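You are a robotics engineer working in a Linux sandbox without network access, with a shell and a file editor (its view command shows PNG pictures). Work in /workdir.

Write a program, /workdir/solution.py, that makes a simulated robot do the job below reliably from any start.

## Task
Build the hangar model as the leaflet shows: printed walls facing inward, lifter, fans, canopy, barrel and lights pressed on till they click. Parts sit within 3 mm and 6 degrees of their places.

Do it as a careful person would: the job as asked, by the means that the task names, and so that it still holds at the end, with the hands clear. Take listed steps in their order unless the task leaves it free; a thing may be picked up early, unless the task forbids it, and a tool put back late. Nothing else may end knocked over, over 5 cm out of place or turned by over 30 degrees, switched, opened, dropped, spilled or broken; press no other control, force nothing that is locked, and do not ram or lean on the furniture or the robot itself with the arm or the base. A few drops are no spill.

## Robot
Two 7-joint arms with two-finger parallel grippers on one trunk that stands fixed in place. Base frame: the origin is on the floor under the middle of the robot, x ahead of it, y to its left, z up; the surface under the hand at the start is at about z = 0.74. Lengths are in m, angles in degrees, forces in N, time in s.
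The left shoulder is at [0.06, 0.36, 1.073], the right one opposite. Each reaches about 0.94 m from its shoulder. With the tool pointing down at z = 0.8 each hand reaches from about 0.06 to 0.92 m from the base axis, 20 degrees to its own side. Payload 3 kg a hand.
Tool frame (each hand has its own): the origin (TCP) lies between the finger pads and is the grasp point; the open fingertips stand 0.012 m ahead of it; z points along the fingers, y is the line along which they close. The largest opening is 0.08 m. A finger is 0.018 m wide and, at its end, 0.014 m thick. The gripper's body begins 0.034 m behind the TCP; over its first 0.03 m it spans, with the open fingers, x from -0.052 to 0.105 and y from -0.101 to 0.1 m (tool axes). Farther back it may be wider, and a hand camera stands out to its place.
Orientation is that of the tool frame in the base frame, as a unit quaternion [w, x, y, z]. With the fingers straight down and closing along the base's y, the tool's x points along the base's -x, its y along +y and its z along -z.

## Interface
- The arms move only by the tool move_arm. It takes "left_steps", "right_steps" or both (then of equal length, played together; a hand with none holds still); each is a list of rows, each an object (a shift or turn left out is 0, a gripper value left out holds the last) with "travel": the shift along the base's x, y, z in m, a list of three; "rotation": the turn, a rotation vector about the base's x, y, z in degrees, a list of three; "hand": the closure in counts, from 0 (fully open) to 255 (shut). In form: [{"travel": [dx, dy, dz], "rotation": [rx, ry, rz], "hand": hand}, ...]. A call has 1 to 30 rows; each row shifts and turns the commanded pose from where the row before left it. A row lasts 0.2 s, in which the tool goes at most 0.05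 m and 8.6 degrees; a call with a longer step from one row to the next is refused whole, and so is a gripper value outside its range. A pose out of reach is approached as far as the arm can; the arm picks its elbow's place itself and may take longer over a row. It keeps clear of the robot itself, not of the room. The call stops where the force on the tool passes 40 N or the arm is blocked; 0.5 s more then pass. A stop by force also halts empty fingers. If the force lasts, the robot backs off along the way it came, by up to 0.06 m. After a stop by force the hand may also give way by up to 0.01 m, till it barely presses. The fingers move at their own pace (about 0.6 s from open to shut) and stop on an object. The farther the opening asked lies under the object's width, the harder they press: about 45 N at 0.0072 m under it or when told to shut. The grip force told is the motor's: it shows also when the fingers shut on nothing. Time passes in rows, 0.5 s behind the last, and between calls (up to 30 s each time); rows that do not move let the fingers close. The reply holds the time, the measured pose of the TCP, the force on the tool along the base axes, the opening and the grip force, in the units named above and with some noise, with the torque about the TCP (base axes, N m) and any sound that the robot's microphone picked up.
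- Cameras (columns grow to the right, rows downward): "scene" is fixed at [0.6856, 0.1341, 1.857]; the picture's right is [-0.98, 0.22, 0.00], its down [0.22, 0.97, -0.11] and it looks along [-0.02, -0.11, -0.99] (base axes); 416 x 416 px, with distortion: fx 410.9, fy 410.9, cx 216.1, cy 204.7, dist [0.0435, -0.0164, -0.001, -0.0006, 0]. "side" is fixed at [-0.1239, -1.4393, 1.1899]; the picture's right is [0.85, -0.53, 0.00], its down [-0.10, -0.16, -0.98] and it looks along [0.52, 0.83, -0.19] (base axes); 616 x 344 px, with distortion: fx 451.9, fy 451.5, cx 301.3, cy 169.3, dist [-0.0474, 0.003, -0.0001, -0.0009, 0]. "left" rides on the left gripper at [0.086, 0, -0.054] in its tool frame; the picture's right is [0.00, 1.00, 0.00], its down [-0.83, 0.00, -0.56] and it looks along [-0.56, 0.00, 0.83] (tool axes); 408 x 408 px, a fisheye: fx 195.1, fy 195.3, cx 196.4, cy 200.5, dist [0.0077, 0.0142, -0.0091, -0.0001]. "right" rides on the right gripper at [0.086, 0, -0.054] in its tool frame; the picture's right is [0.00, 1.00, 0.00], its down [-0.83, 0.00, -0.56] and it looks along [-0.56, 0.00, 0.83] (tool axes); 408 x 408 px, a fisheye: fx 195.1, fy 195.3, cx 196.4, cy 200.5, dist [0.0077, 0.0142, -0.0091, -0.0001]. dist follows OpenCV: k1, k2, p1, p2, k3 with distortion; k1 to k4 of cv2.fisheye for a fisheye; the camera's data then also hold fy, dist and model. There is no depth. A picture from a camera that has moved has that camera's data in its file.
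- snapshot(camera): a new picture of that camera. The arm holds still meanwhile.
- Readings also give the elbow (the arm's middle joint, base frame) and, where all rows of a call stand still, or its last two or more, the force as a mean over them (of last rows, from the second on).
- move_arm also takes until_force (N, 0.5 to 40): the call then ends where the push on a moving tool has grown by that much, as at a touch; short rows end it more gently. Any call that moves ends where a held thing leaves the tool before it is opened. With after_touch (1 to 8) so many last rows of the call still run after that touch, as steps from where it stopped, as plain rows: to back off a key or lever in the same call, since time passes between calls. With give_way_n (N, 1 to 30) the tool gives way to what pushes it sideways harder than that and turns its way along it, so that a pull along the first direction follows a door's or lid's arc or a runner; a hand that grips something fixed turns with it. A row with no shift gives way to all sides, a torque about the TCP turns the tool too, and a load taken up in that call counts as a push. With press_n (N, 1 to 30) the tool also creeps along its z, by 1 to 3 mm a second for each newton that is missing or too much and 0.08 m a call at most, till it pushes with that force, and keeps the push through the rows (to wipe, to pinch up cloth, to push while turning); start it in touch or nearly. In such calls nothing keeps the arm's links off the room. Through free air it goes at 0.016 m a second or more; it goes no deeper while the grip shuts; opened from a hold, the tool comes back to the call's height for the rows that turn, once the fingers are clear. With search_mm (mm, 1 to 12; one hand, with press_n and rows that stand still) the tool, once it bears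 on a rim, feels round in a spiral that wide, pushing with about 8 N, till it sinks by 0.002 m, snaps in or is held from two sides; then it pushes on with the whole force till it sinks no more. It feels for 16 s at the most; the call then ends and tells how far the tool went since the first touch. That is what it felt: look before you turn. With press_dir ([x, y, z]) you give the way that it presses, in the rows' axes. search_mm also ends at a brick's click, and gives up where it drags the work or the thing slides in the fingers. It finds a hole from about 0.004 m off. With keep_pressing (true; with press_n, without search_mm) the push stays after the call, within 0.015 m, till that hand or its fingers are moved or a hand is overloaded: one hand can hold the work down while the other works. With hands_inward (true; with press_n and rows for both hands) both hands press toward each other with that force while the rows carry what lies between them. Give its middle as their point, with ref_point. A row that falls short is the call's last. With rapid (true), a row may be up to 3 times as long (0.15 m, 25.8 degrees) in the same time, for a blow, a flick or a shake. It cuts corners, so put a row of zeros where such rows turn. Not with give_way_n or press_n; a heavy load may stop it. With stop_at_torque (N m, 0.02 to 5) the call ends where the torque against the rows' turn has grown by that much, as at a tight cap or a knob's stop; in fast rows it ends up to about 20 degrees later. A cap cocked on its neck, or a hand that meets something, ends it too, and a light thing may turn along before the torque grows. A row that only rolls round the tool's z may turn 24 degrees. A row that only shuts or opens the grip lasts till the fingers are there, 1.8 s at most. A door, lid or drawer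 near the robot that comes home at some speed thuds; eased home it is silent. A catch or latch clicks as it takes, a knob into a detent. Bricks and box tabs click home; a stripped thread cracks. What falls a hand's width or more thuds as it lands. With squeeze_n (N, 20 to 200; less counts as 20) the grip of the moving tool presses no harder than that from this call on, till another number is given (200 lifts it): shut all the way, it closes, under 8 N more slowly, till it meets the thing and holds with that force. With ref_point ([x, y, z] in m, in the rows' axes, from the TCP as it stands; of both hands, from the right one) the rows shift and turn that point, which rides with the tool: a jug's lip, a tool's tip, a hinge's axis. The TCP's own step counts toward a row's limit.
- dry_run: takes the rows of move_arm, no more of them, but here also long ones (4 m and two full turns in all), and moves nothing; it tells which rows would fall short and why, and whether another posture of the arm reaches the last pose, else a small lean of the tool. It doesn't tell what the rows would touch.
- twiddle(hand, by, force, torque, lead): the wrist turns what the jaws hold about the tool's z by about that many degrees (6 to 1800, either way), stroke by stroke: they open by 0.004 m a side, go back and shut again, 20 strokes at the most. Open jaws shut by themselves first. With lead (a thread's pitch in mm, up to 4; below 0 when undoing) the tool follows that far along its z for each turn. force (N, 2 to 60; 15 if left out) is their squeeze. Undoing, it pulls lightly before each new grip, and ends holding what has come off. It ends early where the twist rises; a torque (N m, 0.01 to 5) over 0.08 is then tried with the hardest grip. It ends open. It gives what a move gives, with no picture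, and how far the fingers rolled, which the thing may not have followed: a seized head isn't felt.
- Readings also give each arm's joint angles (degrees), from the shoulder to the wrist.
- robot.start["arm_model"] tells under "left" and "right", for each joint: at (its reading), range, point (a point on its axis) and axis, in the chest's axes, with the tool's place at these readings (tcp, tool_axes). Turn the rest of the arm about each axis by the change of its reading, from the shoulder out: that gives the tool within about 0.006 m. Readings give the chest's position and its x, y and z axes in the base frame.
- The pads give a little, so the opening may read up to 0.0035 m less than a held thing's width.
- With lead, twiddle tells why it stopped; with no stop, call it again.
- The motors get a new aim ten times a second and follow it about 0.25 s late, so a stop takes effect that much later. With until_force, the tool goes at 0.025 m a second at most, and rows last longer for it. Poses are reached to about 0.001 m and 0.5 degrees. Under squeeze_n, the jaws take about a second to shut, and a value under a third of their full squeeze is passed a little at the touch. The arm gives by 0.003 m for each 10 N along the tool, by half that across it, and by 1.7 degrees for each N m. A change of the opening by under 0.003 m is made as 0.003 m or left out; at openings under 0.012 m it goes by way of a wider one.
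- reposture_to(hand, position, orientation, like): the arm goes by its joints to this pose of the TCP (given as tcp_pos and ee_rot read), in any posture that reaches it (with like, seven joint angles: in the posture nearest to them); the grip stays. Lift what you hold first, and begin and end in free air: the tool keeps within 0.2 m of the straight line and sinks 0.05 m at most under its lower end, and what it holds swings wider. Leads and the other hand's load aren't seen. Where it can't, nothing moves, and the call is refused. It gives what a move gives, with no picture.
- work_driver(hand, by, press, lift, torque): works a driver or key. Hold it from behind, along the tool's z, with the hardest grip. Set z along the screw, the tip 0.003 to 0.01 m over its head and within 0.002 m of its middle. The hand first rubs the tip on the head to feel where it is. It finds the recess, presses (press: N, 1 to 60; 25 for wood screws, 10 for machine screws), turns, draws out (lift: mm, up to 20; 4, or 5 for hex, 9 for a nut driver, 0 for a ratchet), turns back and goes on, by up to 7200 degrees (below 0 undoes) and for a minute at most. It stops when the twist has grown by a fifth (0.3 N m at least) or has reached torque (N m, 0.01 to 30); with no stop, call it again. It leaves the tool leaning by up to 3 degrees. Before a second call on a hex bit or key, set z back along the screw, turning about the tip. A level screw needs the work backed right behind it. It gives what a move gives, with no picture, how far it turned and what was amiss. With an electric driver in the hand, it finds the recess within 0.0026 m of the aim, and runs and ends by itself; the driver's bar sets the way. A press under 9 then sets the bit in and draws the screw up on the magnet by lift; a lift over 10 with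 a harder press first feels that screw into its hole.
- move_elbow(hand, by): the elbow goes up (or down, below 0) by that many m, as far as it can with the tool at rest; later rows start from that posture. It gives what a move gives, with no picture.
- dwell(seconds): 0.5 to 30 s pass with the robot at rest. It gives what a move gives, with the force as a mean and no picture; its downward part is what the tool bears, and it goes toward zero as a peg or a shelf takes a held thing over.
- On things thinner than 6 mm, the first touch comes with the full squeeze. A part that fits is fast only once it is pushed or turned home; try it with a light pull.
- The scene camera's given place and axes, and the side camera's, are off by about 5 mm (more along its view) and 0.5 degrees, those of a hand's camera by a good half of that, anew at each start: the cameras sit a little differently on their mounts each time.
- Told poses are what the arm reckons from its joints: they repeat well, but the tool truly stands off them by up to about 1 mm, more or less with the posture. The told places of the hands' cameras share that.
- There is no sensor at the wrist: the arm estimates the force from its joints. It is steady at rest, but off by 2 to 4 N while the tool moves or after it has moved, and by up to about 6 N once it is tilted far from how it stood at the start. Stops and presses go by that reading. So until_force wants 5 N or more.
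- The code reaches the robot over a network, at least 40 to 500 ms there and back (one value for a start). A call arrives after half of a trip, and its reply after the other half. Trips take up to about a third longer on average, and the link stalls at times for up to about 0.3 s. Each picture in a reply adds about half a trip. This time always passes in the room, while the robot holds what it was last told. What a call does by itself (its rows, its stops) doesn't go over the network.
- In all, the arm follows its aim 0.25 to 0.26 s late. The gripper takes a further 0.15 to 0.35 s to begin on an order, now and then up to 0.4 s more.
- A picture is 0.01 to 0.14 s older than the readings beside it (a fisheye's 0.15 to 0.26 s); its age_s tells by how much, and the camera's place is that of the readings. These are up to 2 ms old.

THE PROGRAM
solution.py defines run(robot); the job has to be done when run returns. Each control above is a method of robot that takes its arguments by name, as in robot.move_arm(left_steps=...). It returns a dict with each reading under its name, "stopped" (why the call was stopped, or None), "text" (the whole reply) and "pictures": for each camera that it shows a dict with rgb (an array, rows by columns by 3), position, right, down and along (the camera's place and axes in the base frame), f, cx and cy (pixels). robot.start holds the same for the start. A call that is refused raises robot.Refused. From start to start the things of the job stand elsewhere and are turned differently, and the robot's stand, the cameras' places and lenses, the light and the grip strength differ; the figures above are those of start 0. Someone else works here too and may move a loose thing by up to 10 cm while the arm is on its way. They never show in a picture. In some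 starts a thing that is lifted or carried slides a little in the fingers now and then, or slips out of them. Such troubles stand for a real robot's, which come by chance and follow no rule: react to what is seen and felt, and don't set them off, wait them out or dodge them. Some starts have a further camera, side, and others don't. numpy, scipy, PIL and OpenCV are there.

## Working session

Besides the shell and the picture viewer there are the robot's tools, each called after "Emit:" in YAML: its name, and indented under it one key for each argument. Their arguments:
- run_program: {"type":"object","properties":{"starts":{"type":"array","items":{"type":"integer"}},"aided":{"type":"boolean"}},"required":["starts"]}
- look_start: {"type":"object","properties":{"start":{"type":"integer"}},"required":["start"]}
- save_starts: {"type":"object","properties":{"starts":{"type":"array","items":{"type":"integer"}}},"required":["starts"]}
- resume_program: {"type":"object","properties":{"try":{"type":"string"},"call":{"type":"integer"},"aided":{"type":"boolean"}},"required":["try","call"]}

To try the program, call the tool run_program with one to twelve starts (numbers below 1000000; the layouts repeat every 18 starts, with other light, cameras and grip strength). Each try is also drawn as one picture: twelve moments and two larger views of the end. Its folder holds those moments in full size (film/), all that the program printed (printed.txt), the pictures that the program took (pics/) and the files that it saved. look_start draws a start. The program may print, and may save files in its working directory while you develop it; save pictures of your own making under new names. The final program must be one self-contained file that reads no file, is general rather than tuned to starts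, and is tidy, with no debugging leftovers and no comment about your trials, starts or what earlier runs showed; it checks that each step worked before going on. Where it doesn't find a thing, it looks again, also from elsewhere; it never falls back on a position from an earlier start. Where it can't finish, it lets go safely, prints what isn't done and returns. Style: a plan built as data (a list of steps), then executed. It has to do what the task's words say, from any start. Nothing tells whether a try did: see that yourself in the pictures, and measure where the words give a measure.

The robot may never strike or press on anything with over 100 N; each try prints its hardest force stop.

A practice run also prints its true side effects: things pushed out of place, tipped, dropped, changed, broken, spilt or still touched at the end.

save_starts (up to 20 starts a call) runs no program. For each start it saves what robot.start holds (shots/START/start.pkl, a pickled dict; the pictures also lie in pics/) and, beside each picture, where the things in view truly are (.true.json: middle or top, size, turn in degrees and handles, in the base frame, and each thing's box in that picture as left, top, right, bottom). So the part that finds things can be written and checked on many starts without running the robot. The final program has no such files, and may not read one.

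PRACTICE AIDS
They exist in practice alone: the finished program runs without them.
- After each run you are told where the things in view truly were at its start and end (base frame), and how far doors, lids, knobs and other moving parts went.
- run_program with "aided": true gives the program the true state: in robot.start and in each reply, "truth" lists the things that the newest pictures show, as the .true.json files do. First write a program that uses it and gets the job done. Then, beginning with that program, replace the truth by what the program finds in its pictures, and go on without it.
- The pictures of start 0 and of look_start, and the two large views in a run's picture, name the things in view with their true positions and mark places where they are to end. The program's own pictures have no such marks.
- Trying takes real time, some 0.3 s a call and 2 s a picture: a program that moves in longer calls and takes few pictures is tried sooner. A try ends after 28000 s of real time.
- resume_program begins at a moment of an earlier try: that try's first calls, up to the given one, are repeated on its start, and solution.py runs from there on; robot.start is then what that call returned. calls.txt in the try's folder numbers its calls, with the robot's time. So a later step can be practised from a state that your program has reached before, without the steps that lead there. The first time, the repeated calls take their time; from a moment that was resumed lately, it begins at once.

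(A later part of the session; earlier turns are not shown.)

```bash
cd /workdir; cat src/p7_bench.py src/p8_build.py | head -420
```

```text
# ---------------------------------------------------------------- what is where

KIT = [RAIL, HULL] + 4 * [PILLAR] + [BARREL, CANOPY] + 2 * [LIGHT] + 2 * [FAN]
PART_SHARE, HELD_SHARE = 0.33, 0.15
TOLERANCE = 3 * MM, 6


def nearest(views, point, count):
    showing = [view for view in views if view.framed(view.project(point), 15)]
    return sorted(showing, key=lambda view: np.linalg.norm(view.pose[:3, 3] - point))[:count]


def square_round(centre, half):
    return ground_grid(centre[0] + np.array([-half, half]), centre[1] + np.array([-half, half]), 0, 3 * MM)


class Bench:
    """The things on the table, as last seen."""

    def __init__(self, base):
        self.base, self.middle = Thing(BASE, base), base[:3, 3].copy()
        self.mat = self.leaflet = self.holder = None
        self.parts = []

    def things(self, *but):
        return [t for t in [self.mat, self.base, self.leaflet, self.holder] + self.parts if t and t not in but]

    @property
    def floor(self):
        return Floor([slab for slab in (self.mat, self.base) if slab])

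    @property
    def table(self):
        x, y = self.middle[:2]
        return ground_grid((x - TABLE_IN_FRONT, x + TABLE_BEHIND), (y - TABLE_HALF_WIDTH, y + TABLE_HALF_WIDTH),
                           TABLE_Z, 4 * MM)

    def relief(self, *but):
        return Relief(self.middle, self.things(*but))

    def covers(self, *but):
        edge = [(MAT.shape, shifted(self.mat.pose, -Z * 2.5 * MM))] if self.mat else []
        return [t.cover for t in self.things(self.mat, self.base, *but)] + [(POST_SHAPE, self.base.pose)] + edge

    def witnesses(self, views, *but):
        return [Witness(view, self.covers(*but)) for view in views]

    def move_base(self, T):
        for part in self.parts:
            if part.built:
                part.pose = T @ inverse(self.base.pose) @ part.pose
        self.base.pose = T

    def loose(self, kind):
        return [part for part in self.parts if part.kind is kind and not part.built]

    def missing(self):
        have = [thing.kind for thing in self.things()]
        return list((Counter([MAT, LEAFLET, HOLDER, *WALLS] + KIT) - Counter(have)).elements())

    def find_missing(self, views):
        """Notes what the views show for sure. Gives hunches for the rest, the likeliest first."""
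        hunches = []
        self.mat = self.mat or self.find_mat(views)
        self.leaflet = self.leaflet or self.find_leaflet(views)
        if self.mat and not self.holder:
            self.holder = self.find_holder(views)
            self.parts += self.walls_in_holder(views) if self.holder else []
        for kinds in ([RAIL], [HULL], [PILLAR], [BARREL, CANOPY, LIGHT, FAN]):
            wanted = Counter(kind for kind in self.missing() if kind in kinds)
            witnesses = self.witnesses(views) if wanted else []
            found = [(readings[0], kind) for kind, count in wanted.items()
                     for readings in sightings(kind, witnesses, self.floor, self.table, count + 1)]
            for best, kind in sorted(found, key=lambda option: -option[0].quality):
                part = Thing(kind, best.pose)
                if best.convincing and self.lacks(part):
                    self.parts.append(part)
                hunches += [(best.paint + best.edges, part)] * int(best.paint > 0.03)
        return [part for _, part in sorted(hunches, key=lambda hunch: -hunch[0])]

    def lacks(self, part):
        return part.kind in self.missing() and not any(map(part.overlaps, self.parts))

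    def find_mat(self, views):
        green = ground_evidence(self.witnesses(views), "green", self.table + Z * 0.01)
        centre = self.table.reshape(-1, 3)[cv2.blur(green, (200, 75), borderType=cv2.BORDER_CONSTANT).argmax()]
        guess = pose(centre + Z * 0.01) @ turn(Z, -90)
        T, share = fit_edges(views, MAT.shape, guess, level_at(guess[2, 3], 1e-5, 1e-5), (6, 4, 3, 2))
        return Thing(MAT, T) if share > 0.25 else None

    def find_leaflet(self, views):
        """Finds the line where the paper meets the table."""
        witnesses = self.witnesses(views)
        bare = np.maximum(*(ground_evidence(witnesses, paint, self.table) for paint in ("wood", "green")))
        paper = cv2.blur(-bare, (106, 3), borderType=cv2.BORDER_CONSTANT)
        rise = np.where(self.table[..., 0] > self.middle[0] + 0.1, 1.5 * paper - np.roll(paper, 3, 0), -9)
        foot = self.table.reshape(-1, 3)[rise.argmax()] - X * 6 * MM
        return Thing(LEAFLET, pose(foot) @ turn(Z, -90))

    def find_holder(self, views):
        """Finds the wooden oblong that shows against the mat."""
        grid, witnesses, options = self.table + Z * 0.02, self.witnesses(views), []
        wood = ground_evidence(witnesses, "wood", grid) * (self.floor.height(grid) > TABLE_Z)
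        for yaw in range(0, 180, 6):
            local = np.abs(apply(turn(Z, -yaw), ground_grid((-0.1, 0.101), (-0.1, 0.101), 0, 4 * MM)))
            outside = np.maximum(local[..., 0] - 0.04, local[..., 1] - 0.07)
            match = cv2.filter2D(wood, -1, np.float32(2 * (outside < 0) - 1 * (outside < 0.012)))
            options.append((match.max(), pose(grid.reshape(-1, 3)[match.argmax()] - Z * 0.01) @ turn(Z, yaw)))
        guess = max(options, key=lambda option: option[0])[1]
        near = nearest(views, guess[:3, 3], 4)
        T, share = max((fit_edges(near, shape, guess @ pose(Y * y * MM), resting(shape, guess))
                        for shape in (FULL_HOLDER, HOLDER.shape) for y in range(-9, 10, 3)), key=lambda fit: fit[1])
        return Thing(HOLDER, T) if share > PART_SHARE else None

    def walls_in_holder(self, views):
        """Tells by the prints which wall stands in which slot, and which way it faces."""
        slots, choices = [self.holder.pose @ pose(np.array([0, y, 6]) * MM) for y in SLOTS], []
        kinds = [kind for kind in self.missing() if kind in WALLS]
        for slot in slots:
            others = [(DOOR_WALL.shape, T) for T in slots if T is not slot] + [self.holder.cover]
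            near, ways = [view.behind(others) for view in views], slot @ HOLDER.symmetries
            scores = {kind: np.array([print_score(near, kind.shape, T) for T in ways]) for kind in kinds}
            choices.append({kind: (score.max(), ways[score.argmax()]) for kind, score in scores.items()})
        best = max(itertools.permutations(choices), key=lambda order: sum(c[k][0] for c, k in zip(order, kinds)))
        return [Thing(kind, choice[kind][1]) for choice, kind in zip(best, kinds) if choice[kind][0] > 0]

    def follow(self, part, views):
        """Finds a part anew near where it was. Tells whether it did."""
        if part.kind in WALLS:
            return self.shows(part, part.pose, views)
        witnesses = self.witnesses(views, part)
        for within in (0.04, 0.16):
            found = sightings(part.kind, witnesses, self.floor, square_round(part.centre, within))
            if found and found[0][0].convincing:
                part.pose = found[0][0].pose
                return True
        return False

    def in_sight(self, part, view):
        return view.behind(self.covers(part)).uncovered(apply(part.pose, part.kind.shape.skin)).mean() > 0.4

    def review(self, views, but):
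        """Follows the other loose parts that ought to show in the views and don't."""
        for part in self.parts:
            near = [view for view in nearest(views, part.centre, 3)
                    if np.linalg.norm(view.pose[:3, 3] - part.centre) < 0.25 and self.in_sight(part, view)]
            if part is not but and not part.built and len(near) > 1 and not self.shows(part, part.pose, near):
                self.follow(part, views)

    def forget(self, part):
        """Drops a part from the record, so that it is searched for; with a wall, the holder and all in it."""
        lost = [part]
        if part.kind in WALLS:
            self.holder, lost = None, [wall for kind in WALLS for wall in self.loose(kind)]
        self.parts = [other for other in self.parts if other not in lost]

    def sighting(self, part, T, views):
        shape, spread = part.kind.shape, np.repeat([0.2 * MM, 0.003], 3)
        covers, witnesses = self.covers(part), []
        seen, share = fit_edges([view.behind(covers) for view in views], shape, T,
                                lambda S: twist_between(T, S) / spread)
        for view in views:
            facing = (shape.patch * (apply(inverse(T), view.pose[:3, 3]) - shape.skin)).sum(1) > 0
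            front = apply(T, shape.skin[facing])
            witnesses.append(Witness(view, [cover for cover in covers if view.hidden(front, *cover).mean() > 0.2]))
        return Sighting(seen, paint_share(witnesses, shape, seen), share)

    def shows(self, part, T, views):
        """Whether the views bear out that the part has this pose."""
        seen = self.sighting(part, T, views)
        return seen.sound and np.less(gap(seen.pose, T), TOLERANCE).all()


# ---------------------------------------------------------------- the plan

@dataclass
class Step:
    """A part's place on the base (mm), and how far above it the part meets its pin, post or groove.

    A part that has to click has presses: the points along its top where a fingertip may push it home."""
    kind: Kind
    at: tuple = (0, 0, 0)
    lead: float = 0
    yaw: float = 0
    presses: tuple = ()
    action: str = "carry"

    @property
    def place(self):
        return pose(np.array(self.at) * MM) @ turn(Z, self.yaw)


PLAN = [
    Step(BARREL, (-50, 20, 0), 8, presses=(0,)),
    Step(HULL, (27.5, -24, 0), 8, presses=(-24, 4)),
    Step(FAN, (10, 17, 5), 8, presses=(0,)),
    Step(FAN, (10, -65, 5), 8, presses=(0,)),
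    Step(CANOPY, (31.5, -24, 20), 8, presses=(-3, 6)),
    Step(BASE, action="draw_nearer"),
    Step(PILLAR, (-95, -35, 0), 89),
    Step(PILLAR, (-95, 60, 0), 89),
    Step(PILLAR, (0, 60, 0), 89),
    Step(PILLAR, (95, 60, 0), 89),
    Step(WINDOW_WALL, (-47.5, 60, 0), 70),
    Step(PIPE_WALL, (-95, 12.5, 0), 70, yaw=90),
    Step(DOOR_WALL, (47.5, 60, 0), 70),
    Step(RAIL, (0, 12.5, 70), 19),
    Step(LIGHT, (95, 60, 80), 9, presses=(0,)),
    Step(LIGHT, (-95, -35, 80), 9, presses=(0,)),
]

# Tool poses over the base: ahead, height, yaw and pitch. Camera places over the table: ahead and outward.
CALIBRATION_POSES = [(0, 0.9, -20, 0), (0, 0.93, -25, 30), (-0.06, 0.9, -110, 0), (-0.11, 0.9, -25, -20),
                     (-0.07, 0.9, 60, 0)]
SWEEPS = [[(-0.25, 0.12), (-0.1, 0.17), (0.06, 0.19), (0.06, 0.39), (-0.1, 0.39), (-0.25, 0.36)],
          [(-0.34, 0.05), (-0.34, 0.29), (-0.17, 0.46), (0, 0.46), (0.12, 0.3), (-0.03, 0.27), (-0.05, 0.1)]]


# ---------------------------------------------------------------- doing it

class Builder:
    def __init__(self, robot):
        self.arms = [Arm(robot, hand) for hand in HANDS]
        self.bench, self.searches, self.doubts, self.flaws = None, 0, [], []

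    # ---- getting about

    def outline(self, arm):
        points = [BODY_POINTS, finger_points(arm.opening)]
        return np.vstack(points + ([apply(arm.grasp, arm.load.kind.shape.skin)] if arm.load else []))

    def lifts(self, arm, poses):
        """How far each tool pose has to rise to keep well clear of everything."""
        relief, outline = self.bench.relief(arm.load), self.outline(arm)
        bodies = (np.vstack([apply(T, outline), arm.joint_points(T)]) for T in poses)
        return np.array([max(0, 0.014 - relief.clearance(body, 15)) for body in bodies])

    def rest(self, but=None):
        for arm in self.arms:
            if arm is not but and gap(arm.aim, arm.home)[0] > 0.02:
                self.go(arm, arm.home)
                arm.straighten()

    def routes(self, arm, goal):
        """Ways that rise, cross at a clear height and sink toward the goal: straight, or nearer the arm's home."""
        inward = [shifted(T, (arm.home - T)[:3, 3] * (0.6, 0.6, 0)) for T in (arm.aim, goal)]
        upright = [tool_pose(T[:3, 3], arm.posture(T)[2]) for T in inward]
        for route in ([arm.aim, *middle, goal] for middle in ([], upright, inward)):
            path = [arm.aim] + [T for A, B in zip(route, route[1:]) for T in arm.between(A, B, 0.012, 5)]
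            heights = np.array(path)[:, 2, 3] + self.lifts(arm, path)
            if heights.max() < 1.1:
                yield [raised(T, heights.max()) for T in route] + [raised(goal, heights[-1])]

    def go(self, arm, goal):
        """Goes clear of everything to the goal; the last stretch down it feels its way."""
        if goal is not arm.home:
            self.rest(but=arm)
        route = next(filter(arm.can_follow, self.routes(arm, goal)), None)
        if not route and goal is arm.home:
            route = next(self.routes(arm, goal), None)
        elif not route:
            self.rest()
            route = next(filter(arm.can_follow, self.routes(arm, goal)), None)
        if not route:
            raise Trouble(f"the {arm.hand} arm has no clear way")
        arm.move(*route)
        drop = (route[-1] - goal)[2, 3]
        if drop > MM and arm.feel(-Z * drop, 12, 5 * MM):
            raise Trouble("something is in the way")

    def look_from(self, arm, eye):
        """Takes a picture from as near that place as reach and room allow."""
        eye = np.minimum(eye, (np.inf, arm.chain.fence - 0.025, np.inf))
        back = unit((arm.shoulder - eye) * (1, 1, 0))
        poses = [tool_pose(eye + back * retreat, heading(-back), pitch)
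                 for retreat in np.arange(0, 0.4, 0.02) for pitch in (0, 15)]
        poses = [T for T in (T @ pose(-arm.mount[:3, 3]) for T in poses) if arm.posture(T)[0] < WRIST_REACH - 0.01]
        lift, T = min(zip(self.lifts(arm, poses), poses), key=lambda option: option[0] > 0.12)
        self.go(arm, shifted(T, Z * lift))
        return arm.look()

    def nearest_arm(self, point):
        return min(self.arms, key=lambda arm: np.linalg.norm(point - arm.shoulder))

    # ---- looking

    def spot_base(self, arm):
        for x, y in ((0.68, 0.05), (0.76, 0.12), (0.58, -0.05), (0.7, 0.3)):
            arm.move(tool_pose((x, y * arm.side, 0.97), -20 * arm.side))
            base = find_base(arm.look())
            if base is not None:
                return base
        raise Trouble("the base isn't to be seen")

    def calibrate(self, arm):
        base, views = self.bench.base.pose, []
        for ahead, z, yaw, pitch in CALIBRATION_POSES:
            arm.move(tool_pose((base[0, 3] + ahead, base[1, 3] + 0.02 * arm.side, z), yaw * arm.side, pitch))
            views.append(arm.look())
        found = calibrate(views, base)
        if not found:
            raise Trouble("the views of the base don't agree")
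        arm.mount, self.bench.base.pose = arm.mount @ found[0], found[1]
        plate = apply(found[1], BASE.shape.skin[BASE.shape.paint == "grey"])
        arm.grey = np.median(np.vstack([view.colours(plate) for view in views]), 0)
        for view in views:
            view.pose, view.grey = view.tool @ arm.mount, arm.grey
        return views

    def sweep(self, arm, places):
        return [self.look_from(arm, self.bench.middle + (x, y * arm.side, 0.22)) for x, y in places]

    def survey(self):
        left, right = self.arms
        right.move(right.home)
        self.bench, views = Bench(self.spot_base(left)), []
        for arm in self.arms:
            arm.chain.fence = self.bench.middle[1] + TABLE_HALF_WIDTH - LINK_RADIUS
            views += self.calibrate(arm)[::2] + self.sweep(arm, SWEEPS[0])
            self.rest()
        self.take_stock(views)
        if self.bench.missing():
            self.search()

    def take_stock(self, views):
        """Notes what the views show, and looks closely at what may be a missing part."""
        for hunch in itertools.islice(filter(self.bench.lacks, self.bench.find_missing(views)), 4):
            if self.bench.follow(hunch, self.views_of(hunch)) and self.bench.lacks(hunch):
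                self.bench.parts.append(hunch)

    def search(self):
        """Looks over the table from other places than the last time."""
        self.searches += 1
        places, views = SWEEPS[self.searches % len(SWEEPS)], []
        for arm in self.arms:
            arm.grip(FULL_OPENING)
            views += self.sweep(arm, places)
        self.take_stock(views)

    def look_at_base(self):
        arm = self.nearest_arm(self.bench.base.pose[:3, 3])
        for offset in ((-0.08, 0, 0.22), (-0.02, -0.08, 0.22), (-0.12, 0.08, 0.22)):
            view = self.look_from(arm, self.bench.base.pose[:3, 3] + offset)
            base = find_base(view)
            if base is not None:
                return self.bench.move_base(base)
        raise Trouble("the base isn't to be seen")

    def views_of(self, thing):
        """Pictures from two sides and from above; one of them shows an end of a lying part."""
        arm = self.nearest_arm(thing.centre)
        arm.grip(FULL_OPENING)
        back, first = heading(arm.shoulder - thing.centre), 55
        if abs(thing.pose[2, 2]) < 0.7:
            first = wrapped(2 * (heading(thing.pose[:3, 2]) - back)) / 2
        above = thing.centre + Z * (0.1 + 0.6 * thing.kind.shape.radius)
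        sides = [turn(Z, back + angle)[:3, 0] * 0.085 for angle in (first, first - np.copysign(110, first))]
        return [self.look_from(arm, above + side) for side in sides + [0]]

    def study(self, part):
        """Looks closely at a loose part, following it if it has moved. One that isn't there counts as missing."""
        for _ in range(3):
            views, was = self.views_of(part), part.centre
            if not self.bench.follow(part, views):
                break
            if np.linalg.norm(part.centre - was) < 0.02:
                return self.bench.review(views, part)
        self.bench.forget(part)
        raise Trouble(f"the {part.kind.name} isn't where it was")

    # ---- choosing

    def planner(self, part, goal, *without):
        relief = self.bench.relief(part, *without)
        return Planner(self.arms, relief, self.bench.floor, part.kind, goal, self.doubts)

    def plan(self, part, goal, method):
        """What that method of the planner proposes, checked for reach; None if there is nothing."""
        for _ in range(8):
            transfer = method(self.planner(part, goal), part.pose)
            if transfer.cost == np.inf:
                break
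            arm, tools = transfer.pick.arm, [transfer.pick.tool, transfer.place.tool]
            self.rest(but=arm)
            failed = [T for T in tools if not arm.can_reach(arm.home, T)]
            self.doubts += [(arm, T, np.inf if failed else RETRY_COST) for T in failed or tools]
            if not failed:
                return transfer
        return None

    def put_aside(self, part, goal):
        self.study(part)
        transfer = self.plan(part, goal, Planner.aside)
        if transfer:
            self.pick(part, transfer.pick)
            self.set_down(transfer.place)
        return bool(transfer)

    def make_room(self, part, goal):
        """Puts aside a loose part that is in the hand's way, or else drags the part into the open."""
        others = [p for p in self.bench.parts if p is not part and not p.built and p.kind not in WALLS]
        for other in sorted(others, key=lambda p: np.linalg.norm(p.centre - part.centre)):
            distance = np.linalg.norm(other.centre - [part.centre, goal[:3, 3]], axis=1).min() - other.kind.shape.radius
            if distance < 0.12 and self.planner(part, goal, other).next_transfer(part.pose).cost < np.inf:
                if self.put_aside(other, goal):
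                    return
        stroke = self.plan(part, goal, Planner.drag)
        if not stroke:
            raise Trouble(f"there is no way to take the {part.kind.name}")
        self.drag(part, stroke)

    # ---- taking and setting down

    def drag(self, part, stroke):
        arm = stroke.pick.arm
        arm.grip(0)
        self.go(arm, shifted(stroke.pick.tool, Z * 0.02))
        if arm.feel(-Z * 0.028, 6, 2 * MM):
```

```bash
cd /workdir; cat src/p7_bench.py src/p8_build.py | tail -n +421; cat src/z_debug.py
```

```text
            arm.move(shifted(arm.aim, -Z * 1.5 * MM))
            arm.feel((stroke.place.part - stroke.pick.part)[:3, 3], 15, 4 * MM)
            part.pose = shifted(part.pose, (arm.tool - stroke.pick.tool)[:3, 3] * (1, 1, 0))
        self.let_go(arm, 0)

    def resting_pose(self, part, T, views):
        """Measures the part under the hand, unless something hides it. Two views also tell its height."""
        shape, bench = part.kind.shape, self.bench
        views = [view.behind(bench.covers(part)) for view in views if bench.in_sight(part, view)]
        if not views:
            return T
        seen, share = fit_edges(views, shape, T, resting(shape, T, 3 if len(views) > 1 else 1))
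        if share < PART_SHARE or gap(seen, T)[0] > 4 * MM or not bench.shows(part, seen, views[-1:]):
            raise Trouble(f"the {part.kind.name} isn't where it was")
        return seen @ turn(Z, np.degrees(twist_between(seen, T)[5]) * (part.kind.fold == ROUND))

    def take(self, part, stance):
        """Shuts the fingers on the part. Gives its pose in the tool's axes."""
        arm, grasp = stance.arm, stance.hold.grasp
        hover = shifted(stance.tool, Z * 0.04)
        arm.grip(stance.opening)
        self.go(arm, shifted(hover, Z * self.lifts(arm, [hover])))
        above = arm.look()
        T = self.resting_pose(part, stance.part, [above])
        tool = T @ inverse(grasp)
        miss = (tool - arm.tool)[:3, 3]
        arm.ease(shifted(arm.aim, miss * (1, 1, 0)), shifted(arm.aim, miss + Z * 3 * MM))
        arm.move(shifted(tool, (arm.aim - arm.tool)[:3, 3]), travel=2 * MM)
        part.pose = self.resting_pose(part, T, [above, arm.look()])
        slip = twist_between(arm.tool, part.pose @ inverse(grasp)) * BETWEEN_PADS
        arm.grip(0)
        if not -4.5 * MM < arm.opening - stance.hold.width < 1.5 * MM or arm.opening < 1 * MM:
            arm.grip(stance.opening)
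            raise Trouble(f"the fingers missed the {part.kind.name}")
        return nudged(np.eye(4), slip) @ grasp

    def pick(self, part, stance):
        arm = stance.arm
        arm.grasp = arm.first_grasp = self.take(part, stance)
        arm.load, arm.source = part, stance
        arm.move(shifted(arm.aim, Z * 0.025), travel=8 * MM)

    def let_go(self, arm, opening):
        if arm.load:
            arm.load.pose, arm.load = arm.tool @ arm.grasp, None
        arm.grip(opening)
        arm.move(shifted(arm.aim, Z * 0.048), travel=0.012)

    def set_down(self, stance):
        arm = stance.arm
        lead = SLOT_DEPTH * (arm.load.kind in WALLS)
        self.go(arm, shifted(stance.part @ inverse(arm.grasp), Z * (lead + 0.02)))
        self.sight_load(arm, arm.look())
        tool = stance.part @ inverse(arm.grasp)
        if lead:
            self.slide_in(arm, stance.part, lead)
        else:
            arm.feel(Z * ((tool - arm.tool)[2, 3] - 1 * MM), 6)
        self.let_go(arm, stance.opening)

    # ---- fitting

    def sight_load(self, arm, view):
        """Measures how the part sits in the fingers, where it may have slid or swung. Tells whether it shows.

        A wall shows only its edge, which tells nothing of a swing."""
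        shape, view = arm.load.kind.shape, view.behind(self.bench.covers(arm.load))

        def fitted(slide, swing, slack):
            tool = shifted(view.tool, -Z * slide * MM) @ turn(Y, swing)
            spread = np.array([0.3 * MM * slack, 0.2 * MM, 0.5 * MM * slack, 0.002, 0.02 * slack, 0.002])
            return fit_edges([view], shape, tool @ arm.first_grasp,
                             lambda S: twist_between(tool, S @ inverse(arm.first_grasp)) / spread)[0]

        moves = list(itertools.product(range(-6, 16, 3), [0] if arm.load.kind in WALLS else range(-16, 17, 8)))
        poses = [fitted(0, 0, 0.4)] + [fitted(*move, 0.8) for move in moves]
        agreeing, total = np.transpose([crosswise_support(view, shape, T) for T in poses])
        shares = agreeing / (np.maximum(total, total[0]) + 10)
        best = np.argmax(shares - np.r_[0, 0.15 + 0.007 * np.abs(moves)[:, 1]])
        if shares[best] > HELD_SHARE:
            arm.grasp = inverse(view.tool) @ poses[best]
        return shares[best] > HELD_SHARE

    def sight_base(self, view, *but):
        bench = self.bench
        views = [view.behind([part.cover for part in bench.parts if part not in but])]
        base, share = fit_edges(views, BASE.shape, bench.base.pose, level_at(PLATE_Z, 1 * MM, 0.002), (6, 4, 3, 2, 1.5))
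        if share > BASE_SHARE:
            bench.move_base(base)
        return share > BASE_SHARE

    def sight(self, arm):
        """Measures the base and the part in the hand in one picture."""
        view = arm.look()
        if not self.sight_load(arm, view):
            raise Trouble(f"the {arm.load.kind.name} has shifted in the fingers")
        if not self.sight_base(view.behind([(arm.load.kind.shape, view.tool @ arm.grasp)]), arm.load):
            raise Trouble("the base isn't where it was")

    def slide_in(self, arm, seat, lead, tight=False):
        """Lowers the part onto its pin or into its groove, pressing it if it is tight. Tells whether it is in."""
        def short():
            return (arm.tool @ arm.grasp - seat)[2, 3]

        arm.clicks = 0
        arm.settle(shifted(seat @ inverse(arm.grasp), Z * (lead + 2 * MM)), arm.grasp[:3, 3])
        arm.feel(-Z * (short() + 8 * MM), travel=max(1 * MM, short() / 24))
        if not tight:
            if 2.5 * MM < short() < lead - 8 * MM:
                arm.press(8)
            return short() < min(0.4 * lead, 8 * MM)
        for force in PRESS_FORCES:
            if not arm.clicks and 0 < short() < lead - 0.5 * MM:
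                arm.press(force)
        if not arm.clicks:
            self.sight_load(arm, arm.look())
        return bool(arm.clicks) or short() < lead - 1.5 * MM

    def fit(self, step, stance):
        arm, part, lead, base = stance.arm, stance.arm.load, step.lead * MM, self.bench.base
        place = inverse(base.pose) @ stance.part

        def over(height):
            return shifted(base.pose @ place @ inverse(arm.grasp), Z * (lead + height))

        self.go(arm, over(0.022))
        for x, y, yaw in POKES:
            self.sight(arm)
            arm.ease(over(0.018), over(8 * MM))
            self.sight(arm)
            seat = base.pose @ place @ pose((x * MM, y * MM, 0)) @ turn(Z, yaw)
            if self.slide_in(arm, seat, lead, bool(step.presses)):
                break
            arm.move(raised(arm.aim, over(0.018)[2, 3]), travel=5 * MM)
        else:
            raise Trouble(f"the {part.kind.name} doesn't go home")
        self.let_go(arm, stance.opening)
        part.pose, part.built = base.pose @ place, True
        view = arm.look()
        self.sight_base(view)
        if arm.clicks or any(self.press_home(part, x) for x in 2 * step.presses):
            return
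        part.built = False
        if not (self.bench.shows(part, part.pose, [view]) or self.bench.shows(part, part.pose, self.views_of(part))):
            raise Trouble(f"the {part.kind.name} doesn't sit in its place")
        part.built = True
        if step.presses:
            self.flaws.append(f"the {part.kind.name} hasn't clicked")

    def press_home(self, part, x):
        """Presses with shut fingertips on the part's top, so far (mm) from its middle. Tells whether it clicked."""
        top = part.kind.shape.solids[0 if part.kind is HULL else -1].corners[:, 2].max()
        stance = self.planner(part, part.pose).push(apply(part.pose, (x * MM, 0, top)))
        arm = stance.arm
        if not arm:
            return False
        arm.clicks = 0
        arm.grip(0)
        self.go(arm, shifted(stance.tool, Z * 0.025))
        arm.ease(shifted(arm.aim, (stance.tool - arm.tool)[:3, 3] + Z * 0.018))
        if arm.feel(-Z * 0.027):
            arm.press(FINGERTIP_FORCE)
        arm.move(shifted(arm.aim, Z * 0.04), travel=0.01)
        self.sight_base(arm.look())
        return bool(arm.clicks)

    # ---- the steps

    def carry(self, step):
        """Brings a part one stage on toward the step's place. Tells whether it now sits there."""
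        if not self.bench.loose(step.kind):
            self.search()
        goal = self.bench.base.pose @ step.place
        part = min(self.bench.loose(step.kind), default=None, key=lambda p: self.planner(p, goal).direct(p.pose).cost)
        if not part:
            raise Trouble(f"no {step.kind.name} is to be seen")
        self.study(part)
        transfer = self.plan(part, goal, Planner.next_transfer)
        if not transfer:
            self.make_room(part, goal)
        elif transfer.final:
            self.pick(part, transfer.pick)
            self.fit(step, transfer.place)
        else:
            self.pick(part, transfer.pick)
            self.set_down(transfer.place)
        return part.built

    def draw_nearer(self, _):
        """Slides the base a little toward the robot by a post if a wall's place is out of reach otherwise."""
        bench, base = self.bench, self.bench.base
        trips = [np.array([tool_pose(T[:3, 3] + Z * 0.06) for T in (wall.pose, base.pose @ step.place)])
                 for step in PLAN if step.kind in WALLS for wall in bench.loose(step.kind)]
        stretches = np.array([[arm.posture(trip)[0].max() for arm in self.arms] for trip in trips] + [[0, 0]])
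        worst = stretches[stretches.min(1).argmax()]
        way = unit((self.arms[worst.argmin()].shoulder - bench.middle) * (1, 1, 0))
        shift = (bench.middle + way * BASE_SHIFT - base.pose[:3, 3]) * (1, 1, 0)
        if worst.min() < WRIST_REACH + 0.02 or np.linalg.norm(shift) < 8 * MM:
            return True
        goal = shifted(base.pose, shift)
        taken = Relief(bench.middle, [Thing(BASE, goal)])
        for part in bench.parts:
            if not part.built and taken.clearance(apply(part.pose, part.kind.shape.skin), 15) < -3 * MM:
                return not self.put_aside(part, goal)
        transfer = self.plan(base, goal, Planner.direct)
        if transfer:
            arm = transfer.pick.arm
            grasp = self.take(base, transfer.pick)
            arm.feel(shift, 20, 3 * MM)
            bench.move_base(arm.tool @ grasp)
            self.let_go(arm, transfer.place.opening)
            self.look_at_base()
        return not transfer

    def free_hands(self):
        """Puts back what a hand still holds, notes where a lost part fell, and takes the hands home."""
        for arm in self.arms:
            if arm.load and arm.opening < 0.4 * arm.source.hold.width:
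                arm.load.pose = self.bench.floor.lowered(arm.load.kind.shape.corners, arm.tool @ arm.grasp)
                arm.load = None
            lift = self.lifts(arm, [arm.aim])[0]
            if lift:
                arm.move(shifted(arm.aim, Z * min(lift + 0.01, 0.15)), travel=8 * MM)
            if arm.load:
                self.set_down(arm.source)
        self.rest()

    def give_up(self):
        """Lowers what a hand still holds onto whatever is under it and lets go."""
        for arm in self.arms:
            with contextlib.suppress(Trouble):
                if arm.load:
                    arm.feel(Z * (TABLE_Z - arm.aim[2, 3]), 6, 4 * MM)
                    self.let_go(arm, arm.source.opening)

    def do(self, step):
        """Tells whether the step got done. After trouble it starts again from what is then to be seen."""
        self.doubts, trouble = [], None
        for _ in range(CARRIES):
            try:
                self.free_hands()
                if trouble:
                    self.look_at_base()
                    trouble = None
                if getattr(self, step.action)(step):
                    return True
            except Trouble as caught:
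                trouble = caught
        self.flaws.append(str(trouble or f"the {step.kind.name} didn't get to its place"))
        return False


# Offsets (mm, mm, degrees) from the measured place at which a part is tried in turn.
POKES = [(0, 0, 0), (0, 0, 0), (1.3, 0, 0), (-1.3, 0, 0), (0, 1.1, 0), (0, -1.1, 0), (0, 0, 0.6), (0, 0, -0.6)]
BETWEEN_PADS = np.array([1, 0, 1, 0, 1, 0])
PRESS_FORCES, FINGERTIP_FORCE = (14, 21, 28), 30
SLOT_DEPTH = 14 * MM
BASE_SHIFT = 0.04
CARRIES, RETRY_COST = 10, 0.5


def run(robot):
    builder, left = Builder(robot), PLAN
    try:
        builder.survey()
        left = list(itertools.dropwhile(builder.do, PLAN))
        builder.free_hands()
    except Trouble as trouble:
        builder.flaws.append(str(trouble))
        builder.give_up()
    undone = [f"the {step.kind.name} isn't fitted" for step in left if step.kind is not BASE] + builder.flaws
    print("Not done: " + "; ".join(undone) if undone else "The hangar is built.")


# ================= development only
import pickle, time, traceback, sys, io
np.set_printoptions(precision=2, suppress=True, linewidth=200)
RESUME = None
LOG, VIEWS, DBG = [], [], dict(calls=0, truth=None, clock=0, depth=0)
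KINDS = {k.name: k for k in [MAT, BASE, LEAFLET, HOLDER, *WALLS, *KIT]}
SHAPES = {**{k.name: k.shape for k in KINDS.values()}, "post": POST_SHAPE, "palm": PALM, "f1": FINGERS[1], "f2": FINGERS[-1]}
def log(*a): LOG.append("#%d %s" % (DBG["calls"], "  " * DBG["depth"]) + " ".join(str(x) for x in a))
def P(T): return "(%.1f %.1f %.1f y%.1f t%.1f)" % (*T[:3, 3] / MM, heading(T[:3, 0]), np.degrees(np.arccos(np.clip(abs(T[2, 2]), -1, 1))))
def TW(A, B): t = twist_between(A, B); return "[%.2f %.2f %.2f | %.2f %.2f %.2f]" % (*t[:3] / MM, *np.degrees(t[3:]))
def S(x):
    if isinstance(x, np.ndarray): return P(x) if x.shape == (4, 4) else str(x / MM)
    if isinstance(x, Arm): return x.hand
    if isinstance(x, Thing): return x.kind.name + P(x.pose)
    if isinstance(x, Step): return x.kind.name + str(x.at)
    if isinstance(x, Kind): return x.name
    if isinstance(x, Stance): return "%s%s c%.1f op%.0f" % (x.arm.hand, P(x.tool), x.cost, x.opening / MM) if x.arm else "none"
    if isinstance(x, Transfer): return "T%.1f %s > %s %s" % (x.cost, S(x.pick), S(x.place), x.final) if x.pick else "NONE"
    if isinstance(x, View): return "v%d" % x.n
    if isinstance(x, (list, tuple)): return "[" + " ".join(S(y) for y in x[:6]) + "]"
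    if callable(x): return x.__name__
    if isinstance(x, float): return "%.4g" % x
    return str(x)
class Pk(pickle.Pickler):
    def persistent_id(self, o):
        if isinstance(o, Kind): return ("kind", o.name)
        if isinstance(o, Shape): return ("shape", next(n for n, s in SHAPES.items() if s is o))
        if isinstance(o, Spy): return ("robot", 0)
        if isinstance(o, type) and o.__name__ in globals() and o.__module__ == __name__: return ("class", o.__name__)
def dump(o, path):
    with open(path, "wb") as f: Pk(f).dump(o)
def load(path, robot=None):
    class Un(pickle.Unpickler):
        def persistent_load(self, p): return {"kind": KINDS, "shape": SHAPES, "robot": {0: robot}, "class": globals()}[p[0]][p[1]]
    return Un(open(path, "rb")).load()
def _vstate(v):
    d = {k: x for k, x in v.__dict__.items() if k not in ("rgb", "likenesses")}; return d
def _vset(v, d):
    v.__dict__.update(d); v.likenesses = {}
    v.rgb = cv2.GaussianBlur(np.float32(cv2.imdecode(d["png"], 1)), (0, 0), 0.7)
View.__getstate__, View.__setstate__ = _vstate, _vset
def _vcopy(v): w = View.__new__(View); w.__dict__.update(v.__dict__); return w
View.__copy__ = _vcopy
class Spy:
    def __init__(self, robot): self._r = robot; self.start = robot.start; self.Refused = robot.Refused
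    def __getattr__(self, name):
        def call(**kw):
            r = getattr(self._r, name)(**kw); DBG["calls"] += 1
            if name == "snapshot": DBG["truth"] = r.get("truth"); DBG["pic"] = r["pictures"][kw["camera"]]
            elif name == "dry_run":
                if "fall short" in r["text"]: log("dry", r["text"][:200])
            else:
                h = kw.get("hand") or ("left" if "left_steps" in kw else "right"); rows = kw.get(h + "_steps", []); DBG["clock"] = r["clock"]
                d = np.sum([x.get("travel", [0, 0, 0]) for x in rows], 0) / MM
                log(".", h[0], name[:4], len(rows), d, *[f"{k}={v}" for k, v in kw.items() if "steps" not in k], *["hand=%d" % x["hand"] for x in rows[:1] if "hand" in x], "->", np.array(r[h + "_tcp_pos"]) / MM,
                    "F", r[h + "_ft_force"], "op%.1f" % (r[h + "_opening"] / MM), "ELBOW%s" % r[h + "_elbow"] if abs(r[h + "_elbow"][1]) > 0.42 or r[h + "_elbow"][2] < 1.03 else "", r.get("heard") or "", (r["stopped"] or "")[:110])
            return r
        return call
def trace(cls, name):
    f = getattr(cls, name, None)
    if f is None: return
    def g(self, *a, **k):
        log(name, *map(S, a)); DBG["depth"] += 1; t0 = time.process_time()
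        try: r = f(self, *a, **k)
        except Trouble as e:
            if not getattr(e, "told", 0):
                e.told = 1; log("TROUBLE", e); print("#%d trouble: %s" % (DBG["calls"], e)); dump(DBG["builder"], "trouble%d.pkl" % DBG["calls"])
            raise
        finally: DBG["depth"] -= 1
        if r is not None: log("=", S(r), "%.1fs" % (time.process_time() - t0))
        return r
    setattr(cls, name, g)
_look = Arm.look
def look(self, *a):
    v = _look(self, *a); v.n, v.call, v.truth, v.hand = len(VIEWS), DBG["calls"], DBG["truth"], self.hand
    v.png = cv2.imencode(".png", np.uint8(DBG["pic"]["rgb"]))[1]; v.tag = sys._getframe(1).f_code.co_name
    b = DBG["builder"].bench; v.things = [(t.kind, t.pose.copy(), t.built) for t in b.things(self.load)] if b else []
    v.held = (self.load.kind, self.grasp.copy()) if self.load else None
    VIEWS.append(_vstate(v)); log("look v%d" % v.n); return v
Arm.look = look
_fit = fit_edges
def fit_edges(views, shape, T, *a, **k):
    R, share = _fit(views, shape, T, *a, **k); who = sys._getframe(1).f_code.co_name
    if DBG.get("builder") and who not in ("judged", "fitted", "<listcomp>", "<genexpr>", "calibrate", "find_base"):
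        log("fit", who, next((n for n, s in SHAPES.items() if s is shape), "?"), P(R), TW(T, R), "%.2f" % share)
    return R, share
for _n in "draw_nearer put_aside survey search study plan pick set_down fit let_go calibrate free_hands slide_in make_room drag look_at_base".split(): trace(Builder, _n)
for _n in "follow find_missing shows".split(): trace(Bench, _n)
_sl = Builder.sight_load
def sight_load(self, arm, view, *a):
    g = arm.grasp; r = _sl(self, arm, view, *a); log("load v%d" % view.n, TW(inverse(g), inverse(arm.grasp)), r); return r
Builder.sight_load = sight_load
_init = Builder.__init__
def init(self, robot):
    DBG["builder"] = self
    if RESUME:
        self.__dict__.update(load("/workdir/" + RESUME, robot).__dict__); self.survey = lambda: None
        DBG["calls"] = int(RESUME.split("_")[-1][:-4])
        del PLAN[:int(RESUME.split("state")[1].split("_")[0])]
    else: _init(self, robot)
Builder.__init__ = init
_do, ALL = Builder.do, list(PLAN)
def do(self, step):
    self.__dict__.pop("survey", None)
    k = next(i for i, s in enumerate(ALL) if s is step); dump(self, "state%d_%d.pkl" % (k, DBG["calls"]))
    if k == 0: log("PARTS", *["\n      " + S(t) for t in self.bench.things()])
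    log("STEP", k, S(step), "clock %.0f" % DBG["clock"]); return _do(self, step)
Builder.do = do
_run = run
def run(robot):
    t0 = time.time()
    try: _run(Spy(robot))
    except Exception: log(traceback.format_exc()); print(traceback.format_exc()[-250:])
    finally:
        open("log.txt", "w").write("\n".join(LOG)); dump(VIEWS, "views.pkl")
        if DBG.get("builder"): dump(DBG["builder"], "end.pkl")
        print("calls", DBG["calls"], "views", len(VIEWS), "clock", DBG["clock"], "real %.0f cpu %.0f" % (time.time() - t0, time.process_time()))
```

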